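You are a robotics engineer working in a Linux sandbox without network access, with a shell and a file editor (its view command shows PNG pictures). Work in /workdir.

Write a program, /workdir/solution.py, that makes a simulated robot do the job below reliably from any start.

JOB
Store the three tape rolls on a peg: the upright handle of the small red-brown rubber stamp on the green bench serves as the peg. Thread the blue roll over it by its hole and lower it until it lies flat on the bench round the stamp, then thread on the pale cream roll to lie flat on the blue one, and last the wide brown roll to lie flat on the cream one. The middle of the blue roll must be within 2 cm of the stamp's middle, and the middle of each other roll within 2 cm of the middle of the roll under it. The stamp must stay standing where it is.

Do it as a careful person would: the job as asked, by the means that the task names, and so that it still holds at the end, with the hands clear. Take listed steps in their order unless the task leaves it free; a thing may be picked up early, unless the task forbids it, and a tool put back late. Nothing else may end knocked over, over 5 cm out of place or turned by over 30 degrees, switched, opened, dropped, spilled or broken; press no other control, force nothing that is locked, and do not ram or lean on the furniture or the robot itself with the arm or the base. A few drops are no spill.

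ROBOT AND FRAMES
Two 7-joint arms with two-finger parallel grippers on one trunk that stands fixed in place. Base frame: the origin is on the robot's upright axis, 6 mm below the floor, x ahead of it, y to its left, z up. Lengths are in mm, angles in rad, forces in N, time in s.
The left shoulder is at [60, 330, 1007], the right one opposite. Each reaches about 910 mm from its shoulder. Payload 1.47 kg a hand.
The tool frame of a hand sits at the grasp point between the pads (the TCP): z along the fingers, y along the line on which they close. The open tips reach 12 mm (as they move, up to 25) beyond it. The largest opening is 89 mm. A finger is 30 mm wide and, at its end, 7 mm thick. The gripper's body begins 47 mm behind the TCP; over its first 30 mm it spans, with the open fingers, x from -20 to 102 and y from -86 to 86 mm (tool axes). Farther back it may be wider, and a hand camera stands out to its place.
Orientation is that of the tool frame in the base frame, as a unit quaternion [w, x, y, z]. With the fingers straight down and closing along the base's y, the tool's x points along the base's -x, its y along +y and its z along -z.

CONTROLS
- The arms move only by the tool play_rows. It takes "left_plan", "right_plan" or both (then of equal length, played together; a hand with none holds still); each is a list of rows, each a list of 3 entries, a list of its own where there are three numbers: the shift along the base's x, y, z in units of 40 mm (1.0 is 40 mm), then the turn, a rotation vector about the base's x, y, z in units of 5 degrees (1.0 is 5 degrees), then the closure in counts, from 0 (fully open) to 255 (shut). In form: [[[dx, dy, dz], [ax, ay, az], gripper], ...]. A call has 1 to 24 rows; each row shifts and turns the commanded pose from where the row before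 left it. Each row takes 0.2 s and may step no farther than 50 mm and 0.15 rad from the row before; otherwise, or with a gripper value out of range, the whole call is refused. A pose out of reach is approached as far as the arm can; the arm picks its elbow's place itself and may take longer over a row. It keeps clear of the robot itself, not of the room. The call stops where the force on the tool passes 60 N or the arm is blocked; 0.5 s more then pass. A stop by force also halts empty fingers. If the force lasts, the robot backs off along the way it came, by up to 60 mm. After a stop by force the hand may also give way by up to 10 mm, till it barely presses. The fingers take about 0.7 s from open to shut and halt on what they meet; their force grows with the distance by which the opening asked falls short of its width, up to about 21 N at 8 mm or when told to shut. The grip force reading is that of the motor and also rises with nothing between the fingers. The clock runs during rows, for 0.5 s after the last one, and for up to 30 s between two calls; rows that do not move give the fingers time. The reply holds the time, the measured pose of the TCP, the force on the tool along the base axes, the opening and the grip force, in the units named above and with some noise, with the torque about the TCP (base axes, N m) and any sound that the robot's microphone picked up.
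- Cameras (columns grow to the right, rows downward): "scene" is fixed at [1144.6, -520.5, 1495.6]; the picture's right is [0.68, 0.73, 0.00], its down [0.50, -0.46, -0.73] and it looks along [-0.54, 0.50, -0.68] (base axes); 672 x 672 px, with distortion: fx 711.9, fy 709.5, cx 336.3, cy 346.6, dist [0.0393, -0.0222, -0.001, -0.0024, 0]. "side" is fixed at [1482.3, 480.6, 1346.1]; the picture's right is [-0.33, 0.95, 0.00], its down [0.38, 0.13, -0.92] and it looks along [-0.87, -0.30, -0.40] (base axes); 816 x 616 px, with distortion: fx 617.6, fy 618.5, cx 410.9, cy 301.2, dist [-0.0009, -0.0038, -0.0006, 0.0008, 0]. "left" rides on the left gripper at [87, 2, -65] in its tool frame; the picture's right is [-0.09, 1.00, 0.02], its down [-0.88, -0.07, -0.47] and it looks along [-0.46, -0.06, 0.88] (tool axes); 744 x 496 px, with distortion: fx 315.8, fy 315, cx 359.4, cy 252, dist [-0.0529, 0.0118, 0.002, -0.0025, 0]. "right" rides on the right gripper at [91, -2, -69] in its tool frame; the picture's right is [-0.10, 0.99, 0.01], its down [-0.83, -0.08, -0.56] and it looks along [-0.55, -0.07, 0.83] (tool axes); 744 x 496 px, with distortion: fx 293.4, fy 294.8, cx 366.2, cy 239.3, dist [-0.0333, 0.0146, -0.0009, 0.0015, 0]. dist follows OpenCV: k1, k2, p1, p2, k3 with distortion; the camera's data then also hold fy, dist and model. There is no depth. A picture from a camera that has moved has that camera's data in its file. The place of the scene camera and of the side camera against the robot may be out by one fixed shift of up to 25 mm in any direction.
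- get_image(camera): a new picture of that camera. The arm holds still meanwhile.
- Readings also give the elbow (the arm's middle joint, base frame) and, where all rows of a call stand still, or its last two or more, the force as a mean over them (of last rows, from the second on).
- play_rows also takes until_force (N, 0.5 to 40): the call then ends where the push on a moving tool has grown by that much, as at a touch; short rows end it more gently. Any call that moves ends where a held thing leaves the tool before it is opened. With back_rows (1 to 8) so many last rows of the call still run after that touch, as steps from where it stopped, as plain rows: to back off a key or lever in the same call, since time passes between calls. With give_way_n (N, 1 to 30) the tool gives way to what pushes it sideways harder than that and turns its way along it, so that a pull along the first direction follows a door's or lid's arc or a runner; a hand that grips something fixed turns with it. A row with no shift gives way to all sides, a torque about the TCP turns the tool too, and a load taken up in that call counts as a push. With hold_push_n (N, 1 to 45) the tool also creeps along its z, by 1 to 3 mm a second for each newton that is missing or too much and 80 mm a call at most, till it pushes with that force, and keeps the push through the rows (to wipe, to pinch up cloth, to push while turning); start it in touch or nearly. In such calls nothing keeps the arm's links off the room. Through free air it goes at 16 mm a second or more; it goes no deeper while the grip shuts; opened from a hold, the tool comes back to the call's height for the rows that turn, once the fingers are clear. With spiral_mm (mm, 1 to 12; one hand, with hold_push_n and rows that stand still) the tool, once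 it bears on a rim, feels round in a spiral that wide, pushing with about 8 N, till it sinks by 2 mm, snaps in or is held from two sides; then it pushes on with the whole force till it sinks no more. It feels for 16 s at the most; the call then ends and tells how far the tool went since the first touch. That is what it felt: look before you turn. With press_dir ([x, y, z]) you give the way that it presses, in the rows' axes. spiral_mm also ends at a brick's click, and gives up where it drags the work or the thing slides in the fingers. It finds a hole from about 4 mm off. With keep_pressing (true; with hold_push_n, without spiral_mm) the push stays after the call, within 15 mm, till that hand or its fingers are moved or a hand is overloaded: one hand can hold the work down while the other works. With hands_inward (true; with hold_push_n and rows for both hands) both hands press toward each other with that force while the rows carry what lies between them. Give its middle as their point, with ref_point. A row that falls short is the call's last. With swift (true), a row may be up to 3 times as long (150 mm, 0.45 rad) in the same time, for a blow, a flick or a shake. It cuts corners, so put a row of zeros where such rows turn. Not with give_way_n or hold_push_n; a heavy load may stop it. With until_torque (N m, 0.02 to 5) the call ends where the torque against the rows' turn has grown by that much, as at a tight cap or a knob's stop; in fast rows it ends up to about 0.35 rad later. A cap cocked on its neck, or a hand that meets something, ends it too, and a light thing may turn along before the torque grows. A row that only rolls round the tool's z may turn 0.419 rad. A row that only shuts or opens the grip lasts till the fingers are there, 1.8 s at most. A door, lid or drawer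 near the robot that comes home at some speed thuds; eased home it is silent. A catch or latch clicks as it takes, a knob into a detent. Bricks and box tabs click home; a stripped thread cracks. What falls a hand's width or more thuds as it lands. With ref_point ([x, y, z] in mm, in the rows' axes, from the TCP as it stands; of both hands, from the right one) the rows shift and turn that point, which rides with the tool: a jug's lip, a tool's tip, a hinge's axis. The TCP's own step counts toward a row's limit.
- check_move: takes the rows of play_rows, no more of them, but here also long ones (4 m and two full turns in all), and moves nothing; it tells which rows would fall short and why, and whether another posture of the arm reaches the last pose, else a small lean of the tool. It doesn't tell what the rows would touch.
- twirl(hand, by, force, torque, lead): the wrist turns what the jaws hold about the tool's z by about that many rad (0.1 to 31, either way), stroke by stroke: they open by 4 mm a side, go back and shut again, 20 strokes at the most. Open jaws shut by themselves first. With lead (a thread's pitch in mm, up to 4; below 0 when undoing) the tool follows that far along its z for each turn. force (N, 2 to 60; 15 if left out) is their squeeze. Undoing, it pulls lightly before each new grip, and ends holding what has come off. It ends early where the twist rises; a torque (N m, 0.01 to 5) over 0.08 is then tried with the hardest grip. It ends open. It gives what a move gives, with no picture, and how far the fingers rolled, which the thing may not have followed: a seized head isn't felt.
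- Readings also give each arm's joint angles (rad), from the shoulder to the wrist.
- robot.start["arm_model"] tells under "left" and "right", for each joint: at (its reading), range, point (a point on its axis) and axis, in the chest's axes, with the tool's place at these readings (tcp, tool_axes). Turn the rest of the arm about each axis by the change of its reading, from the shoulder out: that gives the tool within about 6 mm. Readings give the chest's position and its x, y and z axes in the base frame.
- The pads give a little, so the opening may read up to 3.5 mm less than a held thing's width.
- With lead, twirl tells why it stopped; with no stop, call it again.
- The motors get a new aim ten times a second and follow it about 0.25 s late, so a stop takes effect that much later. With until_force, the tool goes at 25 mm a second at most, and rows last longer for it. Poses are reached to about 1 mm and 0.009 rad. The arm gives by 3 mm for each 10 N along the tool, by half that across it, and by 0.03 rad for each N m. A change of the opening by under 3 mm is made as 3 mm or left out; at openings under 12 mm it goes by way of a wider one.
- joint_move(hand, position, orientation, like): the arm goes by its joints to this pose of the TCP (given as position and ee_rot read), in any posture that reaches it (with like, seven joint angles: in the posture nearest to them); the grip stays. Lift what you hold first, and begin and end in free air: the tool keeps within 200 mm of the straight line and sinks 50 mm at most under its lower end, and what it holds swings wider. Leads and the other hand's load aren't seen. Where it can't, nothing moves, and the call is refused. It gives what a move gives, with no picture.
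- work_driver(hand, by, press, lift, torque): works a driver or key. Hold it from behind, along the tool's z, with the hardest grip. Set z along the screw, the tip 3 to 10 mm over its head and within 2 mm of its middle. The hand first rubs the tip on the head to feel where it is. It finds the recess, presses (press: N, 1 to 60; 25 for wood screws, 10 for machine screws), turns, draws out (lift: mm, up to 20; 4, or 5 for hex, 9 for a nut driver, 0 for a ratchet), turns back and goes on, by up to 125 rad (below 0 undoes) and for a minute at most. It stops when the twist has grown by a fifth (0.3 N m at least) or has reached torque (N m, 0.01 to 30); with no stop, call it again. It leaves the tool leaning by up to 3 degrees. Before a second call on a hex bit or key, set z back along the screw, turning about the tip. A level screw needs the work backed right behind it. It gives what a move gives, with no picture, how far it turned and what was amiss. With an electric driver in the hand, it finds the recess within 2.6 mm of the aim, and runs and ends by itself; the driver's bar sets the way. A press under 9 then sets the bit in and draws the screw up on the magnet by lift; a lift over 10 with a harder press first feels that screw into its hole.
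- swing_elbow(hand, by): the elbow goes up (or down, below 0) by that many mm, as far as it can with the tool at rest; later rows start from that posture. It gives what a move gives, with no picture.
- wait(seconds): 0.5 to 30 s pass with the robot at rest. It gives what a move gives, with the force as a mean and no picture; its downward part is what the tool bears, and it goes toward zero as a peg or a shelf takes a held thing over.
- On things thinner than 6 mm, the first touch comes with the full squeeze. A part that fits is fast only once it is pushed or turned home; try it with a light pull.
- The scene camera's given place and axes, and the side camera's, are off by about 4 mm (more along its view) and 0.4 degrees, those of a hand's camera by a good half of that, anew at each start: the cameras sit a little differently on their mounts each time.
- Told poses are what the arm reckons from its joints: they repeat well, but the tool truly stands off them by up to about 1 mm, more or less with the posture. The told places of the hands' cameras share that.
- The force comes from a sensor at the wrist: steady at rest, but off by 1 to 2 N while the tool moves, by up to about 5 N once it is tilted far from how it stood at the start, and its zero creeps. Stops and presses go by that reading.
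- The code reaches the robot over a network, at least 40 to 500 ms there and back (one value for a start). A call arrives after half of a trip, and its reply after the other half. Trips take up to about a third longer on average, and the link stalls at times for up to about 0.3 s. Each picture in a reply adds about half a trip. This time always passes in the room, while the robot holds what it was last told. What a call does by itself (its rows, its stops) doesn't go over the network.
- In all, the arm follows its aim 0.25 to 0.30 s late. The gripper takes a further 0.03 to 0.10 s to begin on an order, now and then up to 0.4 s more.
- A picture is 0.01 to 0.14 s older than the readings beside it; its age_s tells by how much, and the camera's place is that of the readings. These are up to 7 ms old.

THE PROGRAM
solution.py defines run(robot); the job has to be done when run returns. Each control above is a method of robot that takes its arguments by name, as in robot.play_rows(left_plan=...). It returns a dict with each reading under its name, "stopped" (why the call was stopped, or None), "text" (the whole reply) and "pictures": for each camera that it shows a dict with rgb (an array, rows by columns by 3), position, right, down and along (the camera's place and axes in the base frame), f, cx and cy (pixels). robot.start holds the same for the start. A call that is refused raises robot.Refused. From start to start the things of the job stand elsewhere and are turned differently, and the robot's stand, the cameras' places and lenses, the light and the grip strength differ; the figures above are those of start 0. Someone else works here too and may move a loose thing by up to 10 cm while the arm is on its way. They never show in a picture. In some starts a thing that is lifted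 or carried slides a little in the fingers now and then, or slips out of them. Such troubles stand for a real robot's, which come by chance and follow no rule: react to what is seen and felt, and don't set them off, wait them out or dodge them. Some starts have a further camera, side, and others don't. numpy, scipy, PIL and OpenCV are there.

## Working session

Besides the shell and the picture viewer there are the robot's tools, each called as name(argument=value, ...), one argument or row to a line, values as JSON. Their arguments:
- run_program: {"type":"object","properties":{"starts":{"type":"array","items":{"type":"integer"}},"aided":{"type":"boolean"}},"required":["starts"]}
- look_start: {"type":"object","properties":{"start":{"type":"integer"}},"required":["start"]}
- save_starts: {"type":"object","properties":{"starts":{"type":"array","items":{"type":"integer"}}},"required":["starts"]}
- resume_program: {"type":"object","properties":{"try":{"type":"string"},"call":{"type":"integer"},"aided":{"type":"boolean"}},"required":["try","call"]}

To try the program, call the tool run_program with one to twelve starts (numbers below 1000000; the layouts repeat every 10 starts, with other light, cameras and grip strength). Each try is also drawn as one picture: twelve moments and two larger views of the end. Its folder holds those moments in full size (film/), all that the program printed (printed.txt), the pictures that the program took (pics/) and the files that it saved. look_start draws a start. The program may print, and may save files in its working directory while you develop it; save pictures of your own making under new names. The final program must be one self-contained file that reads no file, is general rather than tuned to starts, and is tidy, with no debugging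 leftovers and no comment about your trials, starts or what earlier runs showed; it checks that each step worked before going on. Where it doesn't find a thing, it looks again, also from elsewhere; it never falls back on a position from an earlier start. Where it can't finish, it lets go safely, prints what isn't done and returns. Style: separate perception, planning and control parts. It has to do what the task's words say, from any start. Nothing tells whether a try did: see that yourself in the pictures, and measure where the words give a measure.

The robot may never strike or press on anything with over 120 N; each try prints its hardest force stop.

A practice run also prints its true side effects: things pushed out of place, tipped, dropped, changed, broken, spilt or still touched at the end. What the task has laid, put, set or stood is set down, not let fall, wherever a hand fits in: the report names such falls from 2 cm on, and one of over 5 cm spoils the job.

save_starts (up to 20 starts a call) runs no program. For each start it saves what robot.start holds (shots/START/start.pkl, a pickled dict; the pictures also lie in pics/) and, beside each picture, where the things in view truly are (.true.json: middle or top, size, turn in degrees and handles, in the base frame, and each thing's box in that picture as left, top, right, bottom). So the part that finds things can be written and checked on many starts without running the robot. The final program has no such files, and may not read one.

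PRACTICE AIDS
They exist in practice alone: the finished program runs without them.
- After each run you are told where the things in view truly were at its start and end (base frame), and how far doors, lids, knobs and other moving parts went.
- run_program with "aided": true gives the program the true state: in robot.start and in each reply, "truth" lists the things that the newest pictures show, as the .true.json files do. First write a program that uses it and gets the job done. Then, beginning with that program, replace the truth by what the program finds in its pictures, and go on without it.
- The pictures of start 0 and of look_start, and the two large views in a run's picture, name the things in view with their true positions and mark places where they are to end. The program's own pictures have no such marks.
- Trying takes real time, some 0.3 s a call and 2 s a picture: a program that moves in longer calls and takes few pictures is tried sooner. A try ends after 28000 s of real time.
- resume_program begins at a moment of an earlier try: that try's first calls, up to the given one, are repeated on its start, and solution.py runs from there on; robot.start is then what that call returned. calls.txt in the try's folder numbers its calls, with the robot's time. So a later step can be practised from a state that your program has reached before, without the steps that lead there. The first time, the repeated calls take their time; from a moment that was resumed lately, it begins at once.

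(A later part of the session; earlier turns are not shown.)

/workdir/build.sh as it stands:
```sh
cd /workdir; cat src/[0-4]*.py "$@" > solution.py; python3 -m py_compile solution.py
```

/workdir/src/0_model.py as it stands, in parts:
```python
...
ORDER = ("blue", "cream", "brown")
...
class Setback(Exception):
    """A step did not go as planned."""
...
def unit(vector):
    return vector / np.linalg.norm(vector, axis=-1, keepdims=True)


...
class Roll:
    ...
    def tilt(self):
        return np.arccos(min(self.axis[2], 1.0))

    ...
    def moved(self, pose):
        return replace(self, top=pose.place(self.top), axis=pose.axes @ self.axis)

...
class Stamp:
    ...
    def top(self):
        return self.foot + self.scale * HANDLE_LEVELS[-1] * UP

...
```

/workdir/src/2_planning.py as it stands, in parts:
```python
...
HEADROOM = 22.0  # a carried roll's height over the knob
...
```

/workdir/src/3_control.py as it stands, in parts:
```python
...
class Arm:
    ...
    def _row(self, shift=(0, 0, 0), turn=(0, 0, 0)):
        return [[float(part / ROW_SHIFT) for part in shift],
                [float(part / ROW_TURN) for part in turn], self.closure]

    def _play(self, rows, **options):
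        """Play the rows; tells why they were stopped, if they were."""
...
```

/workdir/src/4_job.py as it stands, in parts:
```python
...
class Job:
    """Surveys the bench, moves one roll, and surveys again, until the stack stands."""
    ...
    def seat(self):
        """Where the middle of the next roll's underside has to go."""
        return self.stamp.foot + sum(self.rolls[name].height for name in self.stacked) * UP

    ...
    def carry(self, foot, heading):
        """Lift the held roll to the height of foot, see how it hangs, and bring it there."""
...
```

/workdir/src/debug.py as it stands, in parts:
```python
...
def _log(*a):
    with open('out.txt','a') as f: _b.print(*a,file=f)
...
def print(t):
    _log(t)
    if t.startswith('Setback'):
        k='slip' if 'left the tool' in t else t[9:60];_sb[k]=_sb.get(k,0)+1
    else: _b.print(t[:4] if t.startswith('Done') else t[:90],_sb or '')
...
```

run_program(
  starts=[13,15,16,20,24,26,27,28,29,30,31,32],
  aided=true,
)

```text
start 13: the program ran to its end; ended at 210 s after 134 calls; force stops 0; side effects: none; picture: runs/012_start13/film.png
truly, at the start (base frame, mm): masking tape middle [613.0, 155.0, 773.0], turned -104.0 degrees; bench back top [677.0, 103.0, 761.0], turned 87.0 degrees; clear tape roll middle [595.0, -242.0, 773.0], turned 54.0 degrees; brown tape roll middle [616.0, 314.0, 785.0], turned -105.0 degrees; rubber stamp middle [680.0, -54.0, 800.0], turned 87.0 degrees
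truly, at the end (base frame, mm): masking tape middle [680.0, -54.0, 773.0], turned -116.0 degrees; bench back top [677.0, 103.0, 761.0], turned 87.0 degrees; clear tape roll middle [681.0, -53.0, 798.0], turned 68.0 degrees; brown tape roll middle [682.0, -55.0, 834.0], turned -128.0 degrees; rubber stamp middle [680.0, -54.0, 800.0], turned 87.0 degrees
truly, parts that move: kitchen scale tare button slides from 0 (shut) to 2 (open) mm: -0 at the start, -0 to -0 on the way, -0 at the end
Done

start 15: the program ran to its end; ended at 220 s after 134 calls; force stops 0; side effects: none; picture: runs/012_start15/film.png
truly, at the start (base frame, mm): masking tape middle [744.0, 72.0, 769.0], turned -60.0 degrees; bench back top [654.0, 153.0, 757.0], turned 89.0 degrees; clear tape roll middle [653.0, -300.0, 769.0], turned 137.0 degrees; brown tape roll middle [576.0, 276.0, 781.0], turned 75.0 degrees; rubber stamp middle [604.0, -103.0, 796.0], turned 89.0 degrees
truly, at the end (base frame, mm): masking tape middle [604.0, -103.0, 769.0], turned -69.0 degrees; bench back top [654.0, 153.0, 757.0], turned 89.0 degrees; clear tape roll middle [605.0, -103.0, 794.0], turned -179.0 degrees; brown tape roll middle [604.0, -104.0, 830.0], turned 43.0 degrees; rubber stamp middle [604.0, -103.0, 796.0], turned 89.0 degrees
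truly, parts that move: kitchen scale tare button slides from 0 (shut) to 2 (open) mm: -0 at the start, -0 to -0 on the way, -0 at the end
Done

start 16: the program ran to its end; ended at 223 s after 134 calls; force stops 0; side effects: none; picture: runs/012_start16/film.png
truly, at the start (base frame, mm): masking tape middle [639.0, 155.0, 773.0], turned -95.0 degrees; bench back top [675.0, 61.0, 761.0], turned 86.0 degrees; clear tape roll middle [587.0, -285.0, 773.0], turned 73.0 degrees; brown tape roll middle [804.0, 243.0, 785.0], turned 35.0 degrees; rubber stamp middle [749.0, -183.0, 800.0], turned 86.0 degrees
truly, at the end (base frame, mm): masking tape middle [748.0, -184.0, 773.0], turned -97.0 degrees; bench back top [675.0, 61.0, 761.0], turned 86.0 degrees; clear tape roll middle [749.0, -182.0, 798.0], turned 69.0 degrees; brown tape roll middle [748.0, -183.0, 834.0], turned 35.0 degrees; rubber stamp middle [749.0, -183.0, 800.0], turned 86.0 degrees; kitchen scale middle [846.0, -416.0, 770.0], turned 48.0 degrees
truly, parts that move: kitchen scale tare button slides from 0 (shut) to 2 (open) mm: -0 at the start, -0 to -0 on the way, -0 at the end
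Done

start 20: the program ran to its end; ended at 287 s after 201 calls; force stops 0; side effects: none; picture: runs/012_start20/film.png
truly, at the start (base frame, mm): masking tape middle [735.0, 94.0, 778.0], turned -80.0 degrees; bench back top [649.0, 161.0, 766.0], turned 90.0 degrees; clear tape roll middle [693.0, -238.0, 778.0], turned 129.0 degrees; brown tape roll middle [595.0, 308.0, 790.0], turned 74.0 degrees; rubber stamp middle [673.0, -38.0, 805.0], turned 90.0 degrees
truly, at the end (base frame, mm): masking tape middle [672.0, -37.0, 778.0], turned -93.0 degrees; bench back top [649.0, 161.0, 766.0], turned 90.0 degrees; clear tape roll middle [672.0, -36.0, 803.0], turned 119.0 degrees; brown tape roll middle [674.0, -39.0, 839.0], turned 56.0 degrees; rubber stamp middle [673.0, -38.0, 805.0], turned 90.0 degrees
truly, parts that move: kitchen scale tare button slides from 0 (shut) to 2 (open) mm: -0 at the start, -0 to -0 on the way, -0 at the end
Done {'slip': 3}

start 24: the program ran to its end; ended at 265 s after 184 calls; force stops 0; side effects: none; picture: runs/012_start24/film.png
truly, at the start (base frame, mm): masking tape middle [780.0, 87.0, 771.0], turned -179.0 degrees; bench back top [734.0, 151.0, 758.0], turned 87.0 degrees; clear tape roll middle [765.0, -314.0, 770.0], turned 42.0 degrees; brown tape roll middle [818.0, 266.0, 782.0], turned 81.0 degrees; rubber stamp middle [779.0, -30.0, 797.0], turned 87.0 degrees
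truly, at the end (base frame, mm): masking tape middle [779.0, -30.0, 771.0], turned 174.0 degrees; bench back top [734.0, 151.0, 758.0], turned 87.0 degrees; clear tape roll middle [779.0, -30.0, 795.0], turned 96.0 degrees; brown tape roll middle [779.0, -31.0, 831.0], turned 65.0 degrees; rubber stamp middle [779.0, -30.0, 797.0], turned 87.0 degrees
truly, parts that move: kitchen scale tare button slides from 0 (shut) to 2 (open) mm: -0 at the start, -0 to -0 on the way, -0 at the end
Done {'slip': 2}

start 26: the program ran to its end; ended at 191 s after 134 calls; force stops 0; side effects: none; picture: runs/012_start26/film.png
truly, at the start (base frame, mm): masking tape middle [639.0, 155.0, 773.0], turned -95.0 degrees; bench back top [675.0, 61.0, 761.0], turned 86.0 degrees; clear tape roll middle [587.0, -285.0, 773.0], turned 73.0 degrees; brown tape roll middle [804.0, 243.0, 785.0], turned 35.0 degrees; rubber stamp middle [749.0, -183.0, 800.0], turned 86.0 degrees
truly, at the end (base frame, mm): masking tape middle [749.0, -184.0, 773.0], turned -98.0 degrees; bench back top [675.0, 61.0, 761.0], turned 86.0 degrees; clear tape roll middle [748.0, -183.0, 798.0], turned 76.0 degrees; brown tape roll middle [749.0, -184.0, 834.0], turned 34.0 degrees; rubber stamp middle [749.0, -183.0, 800.0], turned 86.0 degrees; kitchen scale middle [846.0, -416.0, 770.0], turned 48.0 degrees
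truly, parts that move: kitchen scale tare button slides from 0 (shut) to 2 (open) mm: -0 at the start, -0 to -0 on the way, -0 at the end
Done

start 27: the program ran to its end; ended at 210 s after 134 calls; force stops 0; side effects: none; picture: runs/012_start27/film.png
truly, at the start (base frame, mm): masking tape middle [713.0, 40.0, 766.0], turned 26.0 degrees; bench back top [731.0, 71.0, 753.0], turned 83.0 degrees; clear tape roll middle [610.0, -327.0, 765.0], turned 61.0 degrees; brown tape roll middle [743.0, 179.0, 777.0], turned 172.0 degrees; rubber stamp middle [744.0, -121.0, 792.0], turned 83.0 degrees
truly, at the end (base frame, mm): masking tape middle [744.0, -120.0, 766.0], turned 24.0 degrees; bench back top [731.0, 71.0, 753.0], turned 83.0 degrees; clear tape roll middle [744.0, -120.0, 790.0], turned 75.0 degrees; brown tape roll middle [744.0, -120.0, 826.0], turned 159.0 degrees; rubber stamp middle [744.0, -121.0, 792.0], turned 83.0 degrees
truly, parts that move: kitchen scale tare button slides from 0 (shut) to 2 (open) mm: -0 at the start, -0 to -0 on the way, -0 at the end
Done

start 28: the program ran to its end; ended at 285 s after 182 calls; force stops 0; side effects: none; picture: runs/012_start28/film.png
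truly, at the start (base frame, mm): masking tape middle [610.0, 70.0, 780.0], turned 142.0 degrees; bench back top [680.0, 102.0, 768.0], turned 87.0 degrees; clear tape roll middle [638.0, -312.0, 780.0], turned 28.0 degrees; brown tape roll middle [700.0, 260.0, 792.0], turned -178.0 degrees; rubber stamp middle [634.0, -95.0, 807.0], turned 87.0 degrees
truly, at the end (base frame, mm): masking tape middle [635.0, -95.0, 780.0], turned 132.0 degrees; bench back top [680.0, 102.0, 768.0], turned 87.0 degrees; clear tape roll middle [634.0, -94.0, 805.0], turned 46.0 degrees; brown tape roll middle [634.0, -95.0, 841.0], turned 170.0 degrees; rubber stamp middle [634.0, -95.0, 807.0], turned 87.0 degrees
truly, parts that move: kitchen scale tare button slides from 0 (shut) to 2 (open) mm: -0 at the start, -0 to -0 on the way, -0 at the end
Done {'slip': 2}

start 29: the program ran to its end; ended at 205 s after 134 calls; force stops 0; side effects: none; picture: runs/012_start29/film.png
truly, at the start (base frame, mm): masking tape middle [800.0, 101.0, 780.0], turned -82.0 degrees; bench back top [743.0, 86.0, 767.0], turned 86.0 degrees; clear tape roll middle [729.0, -320.0, 779.0], turned -157.0 degrees; brown tape roll middle [704.0, 280.0, 791.0], turned 25.0 degrees; rubber stamp middle [675.0, -119.0, 806.0], turned 86.0 degrees
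truly, at the end (base frame, mm): masking tape middle [674.0, -120.0, 780.0], turned -105.0 degrees; bench back top [743.0, 86.0, 767.0], turned 86.0 degrees; clear tape roll middle [674.0, -119.0, 804.0], turned -136.0 degrees; brown tape roll middle [675.0, -119.0, 840.0], turned -5.0 degrees; rubber stamp middle [675.0, -119.0, 806.0], turned 86.0 degrees
truly, parts that move: kitchen scale tare button slides from 0 (shut) to 2 (open) mm: -0 at the start, -0 to -0 on the way, -0 at the end
Done

start 30: the program ran to its end; ended at 287 s after 188 calls; force stops 0; side effects: none; picture: runs/012_start30/film.png
truly, at the start (base frame, mm): masking tape middle [735.0, 94.0, 778.0], turned -80.0 degrees; bench back top [649.0, 161.0, 766.0], turned 90.0 degrees; clear tape roll middle [693.0, -238.0, 778.0], turned 129.0 degrees; brown tape roll middle [595.0, 308.0, 790.0], turned 74.0 degrees; rubber stamp middle [673.0, -38.0, 805.0], turned 90.0 degrees
truly, at the end (base frame, mm): masking tape middle [673.0, -39.0, 778.0], turned -90.0 degrees; bench back top [649.0, 161.0, 766.0], turned 90.0 degrees; clear tape roll middle [674.0, -37.0, 803.0], turned 152.0 degrees; brown tape roll middle [673.0, -37.0, 839.0], turned 51.0 degrees; rubber stamp middle [673.0, -38.0, 805.0], turned 90.0 degrees
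truly, parts that move: kitchen scale tare button slides from 0 (shut) to 2 (open) mm: -0 at the start, -0 to -0 on the way, -0 at the end
Done {'slip': 1}

start 31: the program ran to its end; ended at 184 s after 127 calls; force stops 0; side effects: none; picture: runs/012_start31/film.png
truly, at the start (base frame, mm): masking tape middle [585.0, 138.0, 780.0], turned 24.0 degrees; bench back top [645.0, 200.0, 768.0], turned 91.0 degrees; clear tape roll middle [718.0, -182.0, 780.0], turned 9.0 degrees; brown tape roll middle [631.0, 385.0, 792.0], turned -4.0 degrees; rubber stamp middle [707.0, 35.0, 807.0], turned 91.0 degrees
truly, at the end (base frame, mm): masking tape middle [707.0, 35.0, 780.0], turned 17.0 degrees; bench back top [645.0, 200.0, 768.0], turned 91.0 degrees; clear tape roll middle [707.0, 34.0, 805.0], turned 9.0 degrees; brown tape roll middle [708.0, 35.0, 841.0], turned -31.0 degrees; rubber stamp middle [707.0, 35.0, 807.0], turned 91.0 degrees
truly, parts that move: kitchen scale tare button slides from 0 (shut) to 2 (open) mm: -0 at the start, -0 to -0 on the way, -0 at the end
Done

start 32: the program ran to its end; ended at 268 s after 183 calls; force stops 0; side effects: none; picture: runs/012_start32/film.png
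truly, at the start (base frame, mm): masking tape middle [817.0, 20.0, 773.0], turned -89.0 degrees; bench back top [729.0, 110.0, 760.0], turned 89.0 degrees; clear tape roll middle [701.0, -273.0, 772.0], turned -20.0 degrees; brown tape roll middle [720.0, 207.0, 784.0], turned 92.0 degrees; rubber stamp middle [754.0, -98.0, 799.0], turned 89.0 degrees
truly, at the end (base frame, mm): masking tape middle [754.0, -99.0, 773.0], turned -106.0 degrees; bench back top [729.0, 110.0, 760.0], turned 89.0 degrees; clear tape roll middle [755.0, -97.0, 797.0], turned -7.0 degrees; brown tape roll middle [756.0, -99.0, 833.0], turned 78.0 degrees; rubber stamp middle [754.0, -98.0, 799.0], turned 89.0 degrees
truly, parts that move: kitchen scale tare button slides from 0 (shut) to 2 (open) mm: -0 at the start, -0 to -0 on the way, -0 at the end
Done {'slip': 2}
```

```bash
cd /workdir && for d in runs/012_start{20,24,28,30,32} runs/011_start{21,22} runs/010_start12; do echo == $d; grep -E "^(pick|check_hold|Setback|choose_plan|   TRUE)" $d/out.txt | awk '/TRUE/{t=$0; if(show){print substr(t,1,140)}; show=0; next} /^pick/{p=$0;h=""} /^choose/{c=$3" "$4" "$5" "$6} /^check_hold/{h=h" | "$2" "$(NF-1)" "$NF} /^Setback.*left the tool/{print c, substr(p,1,45), h, substr($0,20,20); show=1}' ; done
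```

```text
== runs/012_start20
left 1 -80 271 pick 49.6 [690.6  91.3 800. ] 20.8 [0.  0.  3   row 5 (left hand): 
   TRUE blue[731.0, 90.0, 778.0]t0 cream[693.0, -238.0, 778.0]t0 brown[595.0, 308.0, 790.0]t0 stamp[673.0, -38.0, 805.0]t0y90.0
left 1 -80 270 pick 85.2 [688.2  87.8 799.2] 21.6 [0.  0.  3   row 4 (left hand): 
   TRUE blue[729.0, 90.0, 778.0]t0 cream[693.0, -238.0, 778.0]t0 brown[595.0, 308.0, 790.0]t0 stamp[673.0, -38.0, 805.0]t0y90.0
left -1 -60 -80 pick 222.1 [630.2 333.1 820.7] 20.0 [-0.   0.   row 5 (left hand): 
   TRUE blue[672.0, -37.0, 778.0]t0 cream[672.0, -36.0, 803.0]t0 brown[608.0, 318.0, 790.0]t0 stamp[673.0, -38.0, 805.0]t0y90.0
== runs/012_start24
left 1 -60 -80 pick 163.4 [779.8 251.9 810.8] 22.0 [0.  0.     row 5 (left hand): 
   TRUE blue[779.0, -30.0, 771.0]t0 cream[779.0, -30.0, 795.0]t0 brown[812.0, 253.0, 782.0]t0 stamp[779.0, -30.0, 797.0]t0y87.0
left 1 -60 -80 pick 197.3 [774.1 238.3 811.5] 21.6 [0.  0.    | brown[811.5 tilt1.4 21.6  row 7 (left hand): 
   TRUE blue[779.0, -30.0, 771.0]t0 cream[779.0, -30.0, 795.0]t0 brown[801.0, 147.0, 782.0]t0 stamp[779.0, -30.0, 797.0]t0y87.0
== runs/012_start28
left 1 -70 -90 pick 172.7 [656.8 253.8 822.7] 19.1 [ 0.   0.   row 5 (left hand): 
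   TRUE blue[635.0, -95.0, 780.0]t0 cream[634.0, -94.0, 805.0]t0 brown[688.0, 256.0, 792.0]t0 stamp[634.0, -95.0, 807.0]t0y87.0
left 1 -70 -90 pick 210.9 [645.5 249.3 823.5] 18.5 [ 0.  -0.   row 5 (left hand): 
   TRUE blue[635.0, -95.0, 780.0]t0 cream[634.0, -94.0, 805.0]t0 brown[678.0, 254.0, 792.0]t0 stamp[634.0, -95.0, 807.0]t0y87.0
== runs/012_start30
right -1 40 80 pick 114.8 [ 658.3 -210.3  800.5] 16.0 [-0.    | cream[ tilt1.3 16.0  row 8 (right hand):
   TRUE blue[673.0, -39.0, 778.0]t0 cream[689.0, -104.0, 795.0]t21 brown[595.0, 308.0, 790.0]t0 stamp[673.0, -38.0, 805.0]t0y90.0
== runs/012_start32
right -1 60 70 pick 113.0 [ 661.  -257.1  795.5] 15.2 [-0.     row 5 (right hand):
   TRUE blue[754.0, -99.0, 773.0]t0 cream[697.0, -271.0, 772.0]t0 brown[720.0, 207.0, 784.0]t0 stamp[754.0, -98.0, 799.0]t0y89.0
left 1 -70 -80 pick 199.0 [678.7 197.1 813.5] 20.8 [ 0.  -0.   row 6 (left hand): 
   TRUE blue[754.0, -99.0, 773.0]t0 cream[755.0, -97.0, 797.0]t0 brown[721.0, 207.0, 784.0]t0 stamp[754.0, -98.0, 799.0]t0y89.0
== runs/011_start21
left 1 -50 -80 pick 167.6 [596.1 361.9 820.7] 20.9 [-0.   0.   row 5 (left hand): 
   TRUE blue[706.0, 35.0, 780.0]t0 cream[706.0, 33.0, 805.0]t0 brown[628.0, 382.0, 792.0]t0 stamp[707.0, 35.0, 807.0]t0y91.0
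left 1 -50 -80 pick 204.6 [592.2 359.3 821.1] 20.1 [0.  0.    | brown[626.1 tilt0.8 20.1  row 10 (left hand):
   TRUE blue[706.0, 35.0, 780.0]t0 cream[706.0, 33.0, 805.0]t0 brown[676.0, 185.0, 792.0]t0 stamp[707.0, 35.0, 807.0]t0y91.0
== runs/011_start22
right -1 60 70 pick 148.2 [ 660.2 -255.6  796.6] 14.8 [-0.     row 6 (right hand):
   TRUE blue[754.0, -97.0, 773.0]t0 cream[691.0, -264.0, 772.0]t0 brown[720.0, 207.0, 784.0]t0 stamp[754.0, -98.0, 799.0]t0y89.0
== runs/010_start12
right -1 60 70 pick 115.9 [ 660.3 -257.8  795.3] 15.6 [ 0.     row 6 (right hand):
   TRUE blue[754.0, -97.0, 773.0]t0 cream[684.0, -268.0, 772.0]t0 brown[720.0, 207.0, 784.0]t0 stamp[754.0, -98.0, 799.0]t0y89.0
left 1 -70 -80 pick 201.5 [680.5 197.5 814.2] 20.4 [-0.   0.   row 6 (left hand): 
   TRUE blue[754.0, -97.0, 773.0]t0 cream[753.0, -100.0, 797.0]t0 brown[724.0, 202.0, 784.0]t0 stamp[754.0, -98.0, 799.0]t0y89.0
left 1 -70 -80 pick 236.3 [683.1 192.5 813.8] 20.9 [ 0.   0.   row 5 (left hand): 
   TRUE blue[754.0, -97.0, 773.0]t0 cream[753.0, -100.0, 797.0]t0 brown[726.0, 200.0, 784.0]t0 stamp[754.0, -98.0, 799.0]t0y89.0
```

```bash
cd /workdir && cat src/grip_test.py; cat runs/007_start1/printed.txt | cut -c1-200 | head -30; cat runs/007_start3/printed.txt | cut -c1-200 | head -20; python3 - <<'E'
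import glob,re
for d in sorted(glob.glob('runs/01[012]_*')):
    out=[];cur=None
    for l in open(d+'/out.txt'):
        if l.startswith('pick'):
            cur=[float(re.findall(r'\] ([\d.]+) \[',l)[0])];out.append(cur)
        elif l.startswith('check_hold'):
            if len(cur)==1: cur.insert(0,l[11:13])
            t=float(re.findall(r'tilt([\d.]+)',l)[0]);w=float(l.split()[-1])
            if t>3 or abs(w-cur[1])>0.3: cur.append((t,w))
        elif 'left the tool' in l: cur.append('X')
    print(d[5:],' '.join(''.join(str(x) for x in c) for c in out))
E
```

```text
def run(robot):
    global grip_depth
    np.set_printoptions(precision=1,suppress=True)
    arms={h:Arm(robot,h) for h in HANDS};reaches={h:Reach(robot.start,h) for h in HANDS}
    def tr(r): return [t for t in r['truth'] if t['name']=='masking tape'][0]
    for h,a in arms.items(): a.move(Pose(reaches[h].station(400,0,0).position+30*UP,a.pose.axes))
    for h,a in arms.items():
        a.closure=230;a.move(reaches[h].station(450,0,100,LEAN/2));a.move(reaches[h].station(450,70,45))
    a=arms['right'];hd=np.radians(90)
    for d in (18,18,14,21):
        grip_depth=lambda r:d
        t=tr(a.reading);roll=Roll('blue',np.array([*t['centre'][:2],t['foot_top_z'][1]]),38,56)
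        a.closure=110;hp=hover_pose(roll,hd,-1);a.move(hp.shifted(80*UP));a.move(hp);a.feel(-(HOVER+d)*UP,5);a.open_to(0);p=a.pose
        print('depth',d,a.opening,a.reading['right_grasp_force'])
        try:
            for k in range(3):
                a.move(p.shifted(92*UP),20 if k==0 else 45);t=tr(a.reading);print(' up',t['centre'],t['tilt'],a.opening)
                a.move(p.shifted(8*UP),45)
            a.feel(-10*UP,2);a.open_to(45);a.move(hp)
        except Setback as e:
            print(' ',e,a.pose.position-p.position);a.reading=robot.wait(seconds=2)
depth 18 21.2 19.8
 up [585.0, 139.0, 873.0] 0 21.2
 up [585.0, 139.0, 872.0] 0 21.2
 up [586.0, 140.0, 870.0] 2 20.0
depth 18 20.9 20.2
  stopped in row 8 (right hand): the held thing left the tool; the commanded pose is now the measured one [-0.9  0.1 92. ]
depth 14 20.0 19.8
 up [575.0, 145.0, 872.0] 0 20.0
 up [576.0, 146.0, 867.0] 1 18.3
 up [575.0, 146.0, 867.0] 1 18.3
depth 21 22.0 20.1
  stopped in row 5 (right hand): the held thing left the tool; the commanded pose is now the measured one [ 0.   0.2 60.5]
depth 18 19.9 20.9
 up [613.0, 154.0, 865.0] 0 19.9
 up [613.0, 154.0, 866.0] 0 19.9
 up [614.0, 154.0, 866.0] 0 19.9
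depth 18 20.4 21.2
 up [612.0, 155.0, 865.0] 0 20.4
 up [613.0, 155.0, 866.0] 0 20.4
 up [614.0, 158.0, 858.0] 4 16.1
depth 14 18.4 20.7
 up [614.0, 159.0, 866.0] 0 18.4
 up [615.0, 160.0, 860.0] 3 16.1
 up [615.0, 160.0, 861.0] 3 16.1
depth 21 22.3 20.8
 up [613.0, 160.0, 865.0] 0 22.3
 up [614.0, 159.0, 866.0] 0 22.3
 up [613.0, 159.0, 866.0] 0 22.3
010_start1 bl20.0 cr15.1(0.4, 14.5)(1.1, 14.5)(0.6, 14.5) br19.7
010_start11 bl20.8 cr16.1 br19.9
010_start12 bl20.9 15.6X cr16.3 20.4X 20.9X br19.9
010_start3 bl21.1 cr15.6(1.2, 12.4)(0.4, 12.4) br21.1
011_start13 bl21.2
011_start15 
011_start16 bl20.0 cr16.0(0.7, 15.7)(0.6, 15.7)
011_start17 bl20.8 cr15.6 br19.9
011_start18 bl20.8 cr16.0 br19.2(0.4, 16.8)(0.2, 16.8)
011_start19 bl20.0 cr15.2 br21.6
011_start20 20.0X bl20.8 cr14.8(0.9, 11.6)(0.4, 11.6) br20.0X br20.4X
011_start21 bl20.5 cr16.0(4.2, 15.2) 20.9X br20.1X br19.8
011_start22 bl20.4 14.8X cr14.4 br21.1(1.8, 18.8)(0.3, 18.8)
011_start23 bl21.2(1.2, 19.2)(0.4, 19.2) cr16.4(3.2, 16.4) br20.0
011_start24 bl21.1 cr15.2
011_start25 bl20.5(0.9, 20.1)(0.3, 20.1)(0.1, 20.1) cr15.2 br20.9
012_start13 bl20.9 cr15.1 br19.4
012_start15 bl21.1(0.9, 20.7)(0.2, 20.7)(0.2, 20.7) cr16.0 br19.0
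012_start16 bl19.6 cr16.0(3.7, 14.4)(0.8, 14.4) br20.0
012_start20 20.8X 21.6X bl21.2 cr16.0 20.0X br20.8(2.6, 17.6)(0.5, 17.6)
012_start24 bl20.5 cr15.6(2.1, 11.7)(0.4, 11.7) 22.0X br21.6X br20.0
012_start26 bl19.6 cr15.2 br20.0(0.4, 19.6)
012_start27 bl20.8 cr16.0 br20.5
012_start28 bl20.8(2.4, 18.5)(1.3, 16.0)(0.0, 16.0) cr15.5 19.1X 18.5X br18.9
012_start29 bl21.1 cr15.5 br20.1
012_start30 bl21.2 cr16.0X cr15.5 cr15.5 br20.0
012_start31 bl20.0 cr15.2 br19.6
012_start32 bl20.4 15.2X cr15.6(2.8, 11.6)(0.3, 11.6) 20.8X br20.4(0.4, 20.0)(1.2, 20.0)(0.5, 20.0)
```

```bash
cd /workdir && cat > src/collect.py <<'E'

# ---------------- practice only: let a roll go near the peg once, to exercise the recovery
_pass=Job.pass_knob;_done=[]
def _drop(j):
    rng=np.random.default_rng(int(j.robot.start['pictures']['scene']['rgb'].sum())+SEED)
    k=rng.choice(KS);dist=rng.uniform(*DIST)
    if len(j.stacked)!=k or _done: return _pass(j)
    _done.append(1);a=j.arm
    u=unit((j.held.moved(a.pose).top-j.seat)*(1,1,0))
    foot=np.append(j.seat[:2],j.stamp.top[2]+HEADROOM)+dist*u+rng.normal(0,3,3)*(1,1,0)
    j.carry(foot+30*u,j.plan.place_heading)
    v=rng.uniform(5,25);n=int(30/v)+1
    rows=[a._row(-30*u/n) for _ in range(n)];a.closure=int(255*(1-(a.opening+8)/89))
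    rows[-1][2]=a.closure
    if n>1: rows[-2][2]=a.closure
    a._play(rows+[a._row()]*3)
    _log('DROP',k,dist,v);raise Setback(f'drop {ORDER[k]} {dist:.0f}')
Job.pass_knob=_drop
E
echo "SEED=0;KS=[0,1,2];DIST=(0,90)" > src/cfg.py; sh build.sh src/debug.py src/cfg.py src/collect.py
cat > sumr.py <<'E'
import sys,re,glob
for d in sys.argv[1:]:
    print('==',d);on=False;n=0
    for l in open(d+'/out.txt'):
        if l.startswith(('DROP','Setback')): on=True
        if on:
            l=re.sub(r' r\d+\.\d/\d+\.\d','',l.rstrip());l=re.sub(r'\.\d\b','',l);l=re.sub(r'\. ',' ',l);l=re.sub(r' +',' ',l).replace(' tilt0','').replace(']t0',']').replace(',','')
            print(l[:190]);n+=1
            if n>=int(__import__('os').environ.get('N',30)): break
E
```

```text
(no output)
```

run_program(
  starts=[0,2,4,5,6,7,8,9,10,11,13,14],
  aided=true,
)

```text
start 0: the program ran to its end; ended at 242 s after 162 calls; force stops 0; side effects: none; picture: runs/013_start0/film.png
truly, at the start (base frame, mm): masking tape middle [735.0, 94.0, 778.0], turned -80.0 degrees; bench back top [649.0, 161.0, 766.0], turned 90.0 degrees; clear tape roll middle [693.0, -238.0, 778.0], turned 129.0 degrees; brown tape roll middle [595.0, 308.0, 790.0], turned 74.0 degrees; rubber stamp middle [673.0, -38.0, 805.0], turned 90.0 degrees
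truly, at the end (base frame, mm): masking tape middle [674.0, -38.0, 778.0], turned -87.0 degrees; bench back top [649.0, 161.0, 766.0], turned 90.0 degrees; clear tape roll middle [674.0, -37.0, 803.0], turned 175.0 degrees; brown tape roll middle [673.0, -37.0, 839.0], turned 1.0 degrees; rubber stamp middle [673.0, -38.0, 805.0], turned 90.0 degrees
truly, parts that move: kitchen scale tare button slides from 0 (shut) to 2 (open) mm: -0 at the start, -0 to -0 on the way, -0 at the end
Done {'drop brown 27': 1}

start 2: the program ran to its end; ended at 266 s after 192 calls; force stops 0; side effects: tape brown tipped; picture: runs/013_start2/film.png
truly, at the start (base frame, mm): masking tape middle [817.0, 20.0, 773.0], turned -89.0 degrees; bench back top [729.0, 110.0, 760.0], turned 89.0 degrees; clear tape roll middle [701.0, -273.0, 772.0], turned -20.0 degrees; brown tape roll middle [720.0, 207.0, 784.0], turned 92.0 degrees; rubber stamp middle [754.0, -98.0, 799.0], turned 89.0 degrees
truly, at the end (base frame, mm): masking tape middle [754.0, -98.0, 773.0], turned -107.0 degrees; bench back top [729.0, 110.0, 760.0], turned 89.0 degrees; clear tape roll middle [756.0, -98.0, 797.0], turned -1.0 degrees; brown tape roll middle [754.0, -97.0, 833.0], turned -77.0 degrees; rubber stamp middle [754.0, -98.0, 799.0], turned 89.0 degrees
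truly, parts that move: kitchen scale tare button slides from 0 (shut) to 2 (open) mm: -0 at the start, -0 to -0 on the way, -0 at the end
Done {'drop brown 28': 1}

start 4: the program ran to its end; ended at 363 s after 237 calls; force stops 0; side effects: none; picture: runs/013_start4/film.png
truly, at the start (base frame, mm): masking tape middle [780.0, 87.0, 771.0], turned -179.0 degrees; bench back top [734.0, 152.0, 758.0], turned 87.0 degrees; clear tape roll middle [765.0, -314.0, 770.0], turned 42.0 degrees; brown tape roll middle [818.0, 266.0, 782.0], turned 81.0 degrees; rubber stamp middle [779.0, -30.0, 797.0], turned 87.0 degrees
truly, at the end (base frame, mm): masking tape middle [779.0, -28.0, 771.0], turned -161.0 degrees; bench back top [734.0, 152.0, 758.0], turned 87.0 degrees; clear tape roll middle [779.0, -29.0, 795.0], turned 66.0 degrees; brown tape roll middle [780.0, -32.0, 831.0], turned 59.0 degrees; rubber stamp middle [779.0, -30.0, 797.0], turned 87.0 degrees
truly, parts that move: kitchen scale tare button slides from 0 (shut) to 2 (open) mm: -0 at the start, -0 to -0 on the way, -0 at the end
Done {'drop cream 33': 1, 'the left hand fell short of its pose': 1, 'the right hand fell short of its pose': 5}

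start 5: the program ran to its end; ended at 574 s after 376 calls; force stops 0; side effects: none; picture: runs/013_start5/film.png
truly, at the start (base frame, mm): masking tape middle [744.0, 72.0, 769.0], turned -60.0 degrees; bench back top [654.0, 153.0, 757.0], turned 89.0 degrees; clear tape roll middle [653.0, -300.0, 769.0], turned 137.0 degrees; brown tape roll middle [576.0, 276.0, 781.0], turned 75.0 degrees; rubber stamp middle [604.0, -103.0, 796.0], turned 89.0 degrees
truly, at the end (base frame, mm): masking tape middle [592.0, -115.0, 769.0], turned -42.0 degrees; bench back top [654.0, 153.0, 757.0], turned 89.0 degrees; clear tape roll middle [590.0, -115.0, 794.0], turned 174.0 degrees; brown tape roll middle [593.0, -116.0, 830.0], turned 47.0 degrees; rubber stamp middle [591.0, -115.0, 796.0], turned 76.0 degrees
truly, parts that move: kitchen scale tare button slides from 0 (shut) to 2 (open) mm: -0 at the start, -0 to -0 on the way, -0 at the end
Done {'drop blue 35': 1, 'the stamp is not seen where it was': 15, 'the blue roll is not seen where it was': 1}

start 6: the program ran to its end; ended at 313 s after 189 calls; force stops 0; side effects: none; picture: runs/013_start6/film.png
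truly, at the start (base frame, mm): masking tape middle [639.0, 155.0, 773.0], turned -95.0 degrees; bench back top [675.0, 61.0, 761.0], turned 86.0 degrees; clear tape roll middle [587.0, -285.0, 773.0], turned 73.0 degrees; brown tape roll middle [804.0, 243.0, 785.0], turned 35.0 degrees; rubber stamp middle [749.0, -183.0, 800.0], turned 86.0 degrees
truly, at the end (base frame, mm): masking tape middle [749.0, -183.0, 773.0], turned -96.0 degrees; bench back top [675.0, 61.0, 761.0], turned 86.0 degrees; clear tape roll middle [749.0, -183.0, 798.0], turned 90.0 degrees; brown tape roll middle [750.0, -184.0, 834.0], turned 34.0 degrees; rubber stamp middle [749.0, -183.0, 800.0], turned 86.0 degrees; kitchen scale middle [846.0, -416.0, 770.0], turned 48.0 degrees
truly, parts that move: kitchen scale tare button slides from 0 (shut) to 2 (open) mm: -0 at the start, -0 to -0 on the way, -0 at the end
Done {'drop cream 54': 1}

start 7: the program ran to its end; ended at 449 s after 288 calls; force stops 0; side effects: none; picture: runs/013_start7/film.png
truly, at the start (base frame, mm): masking tape middle [713.0, 40.0, 766.0], turned 26.0 degrees; bench back top [731.0, 71.0, 753.0], turned 83.0 degrees; clear tape roll middle [610.0, -327.0, 765.0], turned 61.0 degrees; brown tape roll middle [743.0, 179.0, 777.0], turned 172.0 degrees; rubber stamp middle [744.0, -121.0, 792.0], turned 83.0 degrees
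truly, at the end (base frame, mm): masking tape middle [744.0, -122.0, 766.0], turned 5.0 degrees; bench back top [731.0, 71.0, 753.0], turned 83.0 degrees; clear tape roll middle [744.0, -127.0, 790.0], turned 71.0 degrees; brown tape roll middle [744.0, -123.0, 826.0], turned 177.0 degrees; rubber stamp middle [744.0, -121.0, 792.0], turned 83.0 degrees
truly, parts that move: kitchen scale tare button slides from 0 (shut) to 2 (open) mm: -0 at the start, -0 to -0 on the way, -0 at the end
Done {'drop blue 68': 1, 'slip': 5}

start 8: the program ran to its end; ended at 287 s after 207 calls; force stops 0; side effects: none; picture: runs/013_start8/film.png
truly, at the start (base frame, mm): masking tape middle [610.0, 70.0, 780.0], turned 142.0 degrees; bench back top [680.0, 102.0, 768.0], turned 87.0 degrees; clear tape roll middle [638.0, -312.0, 780.0], turned 28.0 degrees; brown tape roll middle [700.0, 260.0, 792.0], turned -178.0 degrees; rubber stamp middle [634.0, -95.0, 807.0], turned 87.0 degrees
truly, at the end (base frame, mm): masking tape middle [633.0, -96.0, 780.0], turned 140.0 degrees; bench back top [680.0, 102.0, 768.0], turned 87.0 degrees; clear tape roll middle [633.0, -95.0, 805.0], turned 61.0 degrees; brown tape roll middle [633.0, -95.0, 841.0], turned 160.0 degrees; rubber stamp middle [634.0, -95.0, 807.0], turned 87.0 degrees
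truly, parts that move: kitchen scale tare button slides from 0 (shut) to 2 (open) mm: -0 at the start, -0 to -0 on the way, -0 at the end
Done {'slip': 3}

start 9: the program ran to its end; ended at 335 s after 219 calls; force stops 0; side effects: masking tape was dropped, not set down; masking tape was let fall 5 cm into its place; picture: runs/013_start9/film.png
truly, at the start (base frame, mm): masking tape middle [800.0, 101.0, 780.0], turned -82.0 degrees; bench back top [743.0, 86.0, 767.0], turned 86.0 degrees; clear tape roll middle [729.0, -320.0, 779.0], turned -157.0 degrees; brown tape roll middle [704.0, 280.0, 791.0], turned 25.0 degrees; rubber stamp middle [675.0, -119.0, 806.0], turned 86.0 degrees
truly, at the end (base frame, mm): masking tape middle [675.0, -120.0, 780.0], turned -172.0 degrees; bench back top [743.0, 86.0, 767.0], turned 86.0 degrees; clear tape roll middle [674.0, -119.0, 804.0], turned -140.0 degrees; brown tape roll middle [675.0, -119.0, 840.0], turned -5.0 degrees; rubber stamp middle [675.0, -119.0, 806.0], turned 86.0 degrees
truly, parts that move: kitchen scale tare button slides from 0 (shut) to 2 (open) mm: -0 at the start, -0 to -0 on the way, -0 at the end
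Done {'drop blue 25': 1, 'the left hand fell short of its pose': 4}

start 10: the program ran to its end; ended at 342 s after 189 calls; force stops 0; side effects: none; picture: runs/013_start10/film.png
truly, at the start (base frame, mm): masking tape middle [735.0, 94.0, 778.0], turned -80.0 degrees; bench back top [649.0, 161.0, 766.0], turned 90.0 degrees; clear tape roll middle [693.0, -238.0, 778.0], turned 129.0 degrees; brown tape roll middle [595.0, 308.0, 790.0], turned 74.0 degrees; rubber stamp middle [673.0, -38.0, 805.0], turned 90.0 degrees
truly, at the end (base frame, mm): masking tape middle [673.0, -39.0, 778.0], turned -88.0 degrees; bench back top [649.0, 161.0, 766.0], turned 90.0 degrees; clear tape roll middle [673.0, -38.0, 803.0], turned 179.0 degrees; brown tape roll middle [674.0, -38.0, 839.0], turned 53.0 degrees; rubber stamp middle [673.0, -38.0, 805.0], turned 90.0 degrees
truly, parts that move: kitchen scale tare button slides from 0 (shut) to 2 (open) mm: -0 at the start, -0 to -0 on the way, -0 at the end
Done {'drop cream 80': 1}

start 11: the program ran to its end; ended at 220 s after 161 calls; force stops 0; side effects: none; picture: runs/013_start11/film.png
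truly, at the start (base frame, mm): masking tape middle [585.0, 138.0, 780.0], turned 24.0 degrees; bench back top [645.0, 200.0, 768.0], turned 91.0 degrees; clear tape roll middle [718.0, -182.0, 780.0], turned 9.0 degrees; brown tape roll middle [631.0, 385.0, 792.0], turned -4.0 degrees; rubber stamp middle [707.0, 35.0, 807.0], turned 91.0 degrees
truly, at the end (base frame, mm): masking tape middle [707.0, 34.0, 780.0], turned 14.0 degrees; bench back top [645.0, 200.0, 768.0], turned 91.0 degrees; clear tape roll middle [707.0, 35.0, 805.0], turned 9.0 degrees; brown tape roll middle [707.0, 34.0, 841.0], turned -32.0 degrees; rubber stamp middle [707.0, 35.0, 807.0], turned 91.0 degrees
truly, parts that move: kitchen scale tare button slides from 0 (shut) to 2 (open) mm: -0 at the start, -0 to -0 on the way, -0 at the end
Done {'drop brown 86': 1}

start 13: the program ran to its end; ended at 245 s after 162 calls; force stops 0; side effects: tape pale tipped; picture: runs/013_start13/film.png
truly, at the start (base frame, mm): masking tape middle [613.0, 155.0, 773.0], turned -104.0 degrees; bench back top [677.0, 103.0, 761.0], turned 87.0 degrees; clear tape roll middle [595.0, -242.0, 773.0], turned 54.0 degrees; brown tape roll middle [616.0, 314.0, 785.0], turned -105.0 degrees; rubber stamp middle [680.0, -54.0, 800.0], turned 87.0 degrees
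truly, at the end (base frame, mm): masking tape middle [680.0, -54.0, 773.0], turned -113.0 degrees; bench back top [677.0, 103.0, 761.0], turned 87.0 degrees; clear tape roll middle [680.0, -53.0, 798.0], turned -95.0 degrees; brown tape roll middle [680.0, -55.0, 834.0], turned -130.0 degrees; rubber stamp middle [680.0, -54.0, 800.0], turned 87.0 degrees
truly, parts that move: kitchen scale tare button slides from 0 (shut) to 2 (open) mm: -0 at the start, -0 to -0 on the way, -0 at the end
Done {'drop cream 22': 1}

start 14: the program ran to its end; ended at 340 s after 225 calls; force stops 0; side effects: none; picture: runs/013_start14/film.png
truly, at the start (base frame, mm): masking tape middle [780.0, 87.0, 771.0], turned -179.0 degrees; bench back top [734.0, 151.0, 758.0], turned 87.0 degrees; clear tape roll middle [765.0, -314.0, 770.0], turned 42.0 degrees; brown tape roll middle [818.0, 266.0, 782.0], turned 81.0 degrees; rubber stamp middle [779.0, -30.0, 797.0], turned 87.0 degrees
truly, at the end (base frame, mm): masking tape middle [779.0, -32.0, 771.0], turned 171.0 degrees; bench back top [734.0, 151.0, 758.0], turned 87.0 degrees; clear tape roll middle [779.0, -31.0, 795.0], turned 106.0 degrees; brown tape roll middle [778.0, -31.0, 831.0], turned 59.0 degrees; rubber stamp middle [779.0, -30.0, 797.0], turned 87.0 degrees
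truly, parts that move: kitchen scale tare button slides from 0 (shut) to 2 (open) mm: -0 at the start, -0 to -0 on the way, -0 at the end
Done {'drop cream 41': 1, 'the knob is not under the roll': 1}
```

```bash
cd /workdir && N=42 python3 sumr.py runs/013_start4; N=22 python3 sumr.py runs/013_start9 runs/013_start5
```

```text
== runs/013_start4
DROP 1 32.624275587541426 7.192990903413361
Setback: drop cream 33
survey 15 ['blue'] stamp[777 -29 767] yaw86 s1.01 blue[777 -29 792] cream[760 -78 821] tilt54@-120 brown[814 266 815]
 TRUE blue[778 -29 771] cream[766 -74 806]t56 brown[818 266 782] stamp[779 -30 797]y87
choose_plan True left -1 -70 -70 28 [ 665 -125 767]
inspect_roll cream[761 -84 809] tilt56@-111
Setback: the left hand fell short of its pose
survey 22 ['blue'] stamp[777 -29 767] yaw86 s1.01 blue[777 -29 792] cream[762 -79 821] tilt54@-108 brown[814 266 815]
 TRUE blue[778 -29 771] cream[766 -74 806]t56 brown[818 266 782] stamp[779 -30 797]y87
choose_plan True right -1 -70 70 28 [ 665 -125 767]
inspect_roll cream[760 -90 819] tilt56@-110
pick 170 [792 -84 845] 15 [-2 -7 5]
Setback: the right hand fell short of its pose
Setback: the right hand fell short of its pose
Setback: the right hand fell short of its pose
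Setback: the right hand fell short of its pose
Setback: the right hand fell short of its pose
survey 25 ['blue'] stamp[777 -29 767] yaw86 s1.01 blue[777 -29 792] cream[734 -89 807] tilt20@-123 brown[813 266 815]
 TRUE blue[779 -28 771] cream[739 -87 787]t20 brown[818 266 782] stamp[779 -30 797]y87
choose_plan True right -1 70 70 28 [ 665 -125 767]
inspect_roll cream[733 -93 807] tilt20@-123
pick 222 [691 -83 801] 15 [-1 -2 9]
check_hold cream[730 -96 912 ] tilt1 15
lower 230 False [-112 -95 -7]
lower 233 True [-112 -96 -21]
survey 29 ['blue'] stamp[777 -29 767] yaw86 s1.01 blue[777 -29 792] cream[ 664 -123 791] brown[813 265 815]
 TRUE blue[779 -28 771] cream[667 -125 770] brown[818 266 782] stamp[779 -30 797]y87
choose_plan True right -1 70 80 28 [777 -29 792]
inspect_stack stamp[777 -30 768] yaw86 s1.01 [777 -30 793]
inspect_roll cream[ 665 -125 791]
pick 268 [ 623 -115 792 ] 15 [0 0 9]
check_hold cream[ 664 -124 893] tilt1 15
check_hold cream[777 -30 892] 15
lower 277 False [ 0 0 14]
check_hold cream[777 -30 831] 15
lower 281 True [0 0 1]
survey 33 ['blue' 'cream'] stamp[777 -30 768] yaw86 s1.01 blue[777 -30 793] cream[777 -30 817 ] brown[813 265 816]
 TRUE blue[779 -28 771] cream[779 -29 795] brown[818 266 782] stamp[779 -30 797]y87
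choose_plan True left 1 -60 -80 28 [777 -30 817 ]
inspect_stack stamp[778 -32 756] yaw86 s1.01 [778 -32 805]
inspect_roll brown[817 264 807 ]
pick 328 [779 248 810] 20 [0 0 1]
== runs/013_start9
DROP 0 24.906556209348654 8.473358423608282
Setback: drop blue 25
survey 12 [] stamp[ 670 -118 770] yaw86 s1.00 blue[708 -89 830] tilt54@36 cream[ 725 -319 794] brown[704 282 818]
 TRUE blue[702 -100 821]t57 cream[729 -320 779] brown[704 280 791] stamp[675 -119 806]y86
choose_plan True left -1 10 -70 28 [710 25 770]
inspect_roll blue[711 -92 829] tilt56@32
pick 90 [700 -48 824] 19 [0 0 0]
Setback: the left hand fell short of its pose
Setback: the left hand fell short of its pose
Setback: the left hand fell short of its pose
Setback: the left hand fell short of its pose
survey 19 [] stamp[ 670 -118 772 ] yaw87 s1.00 blue[718 -79 832] tilt54@36 cream[ 725 -319 796 ] brown[704 282 820 ]
 TRUE blue[710 -88 818]t51 cream[729 -320 779] brown[704 280 791] stamp[674 -119 807]t2y86
choose_plan True left 1 -20 -80 28 [710 25 772.]
inspect_roll blue[718 -80 826] tilt50@36
pick 141 [ 715 -108 862] 21 [0 0 0]
check_hold blue[723 -78 941 ] tilt1 21
lower 153 False [ 40 144 17]
lower 156 True [ 40 144 -2]
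survey 23 [] stamp[ 676 -120 763] yaw86 s1.03 blue[709 24 789 ] cream[ 725 -319 787] brown[705 282 811]
 TRUE blue[708 23 780] cream[729 -320 779] brown[704 280 791] stamp[675 -119 806]y86
choose_plan True left 1 -80 267 28 [ 676 -120 763]
== runs/013_start5
DROP 0 35.36831706770198 21.71567447331712
Setback: drop blue 35
survey 9 [] stamp[ 588 -115 761] yaw76 s1.02 blue[630 -42 796] tilt10@75 cream[ 650 -300 785] brown[573 276 809]
 TRUE blue[625 -45 780]t11 cream[653 -300 769] brown[576 276 781] stamp[591 -115 796]y76
choose_plan True left 1 -80 257 28 [ 588 -115 761]
Setback: the stamp is not seen where it was
survey 14 [] stamp[ 595 -114 752] yaw78 s1.02 blue[630 -42 787] tilt10@74 cream[ 650 -300 776] brown[573 278 800]
 TRUE blue[625 -45 780]t11 cream[653 -300 769] brown[576 276 781] stamp[591 -115 796]y76
choose_plan True left 1 -100 258 28 [ 595 -114 752]
Setback: the stamp is not seen where it was
survey 18 [] stamp[ 588 -115 761] yaw77 s1.02 blue[630 -42 796] tilt10@75 cream[ 650 -300 785] brown[573 278 809]
 TRUE blue[625 -45 780]t11 cream[653 -300 769] brown[576 276 781] stamp[591 -115 796]y76
choose_plan True left -1 -100 257 28 [ 588 -115 761]
Setback: the stamp is not seen where it was
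survey 22 [] stamp[ 588 -115 762] yaw76 s1.02 blue[630 -41 797] tilt10@74 cream[ 650 -300 786] brown[573 275 810]
 TRUE blue[625 -45 780]t11 cream[653 -300 769] brown[576 276 781] stamp[591 -115 796]y76
choose_plan True left 1 -80 257 28 [ 588 -115 762]
Setback: the stamp is not seen where it was
survey 27 [] stamp[ 594 -113 753] yaw78 s1.02 blue[630 -41 788] tilt10@74 cream[ 650 -300 777] brown[573 276 801]
 TRUE blue[625 -45 780]t11 cream[653 -300 769] brown[576 276 781] stamp[591 -115 796]y76
choose_plan True left -1 -100 258 28 [ 594 -113 753]
Setback: the stamp is not seen where it was
```

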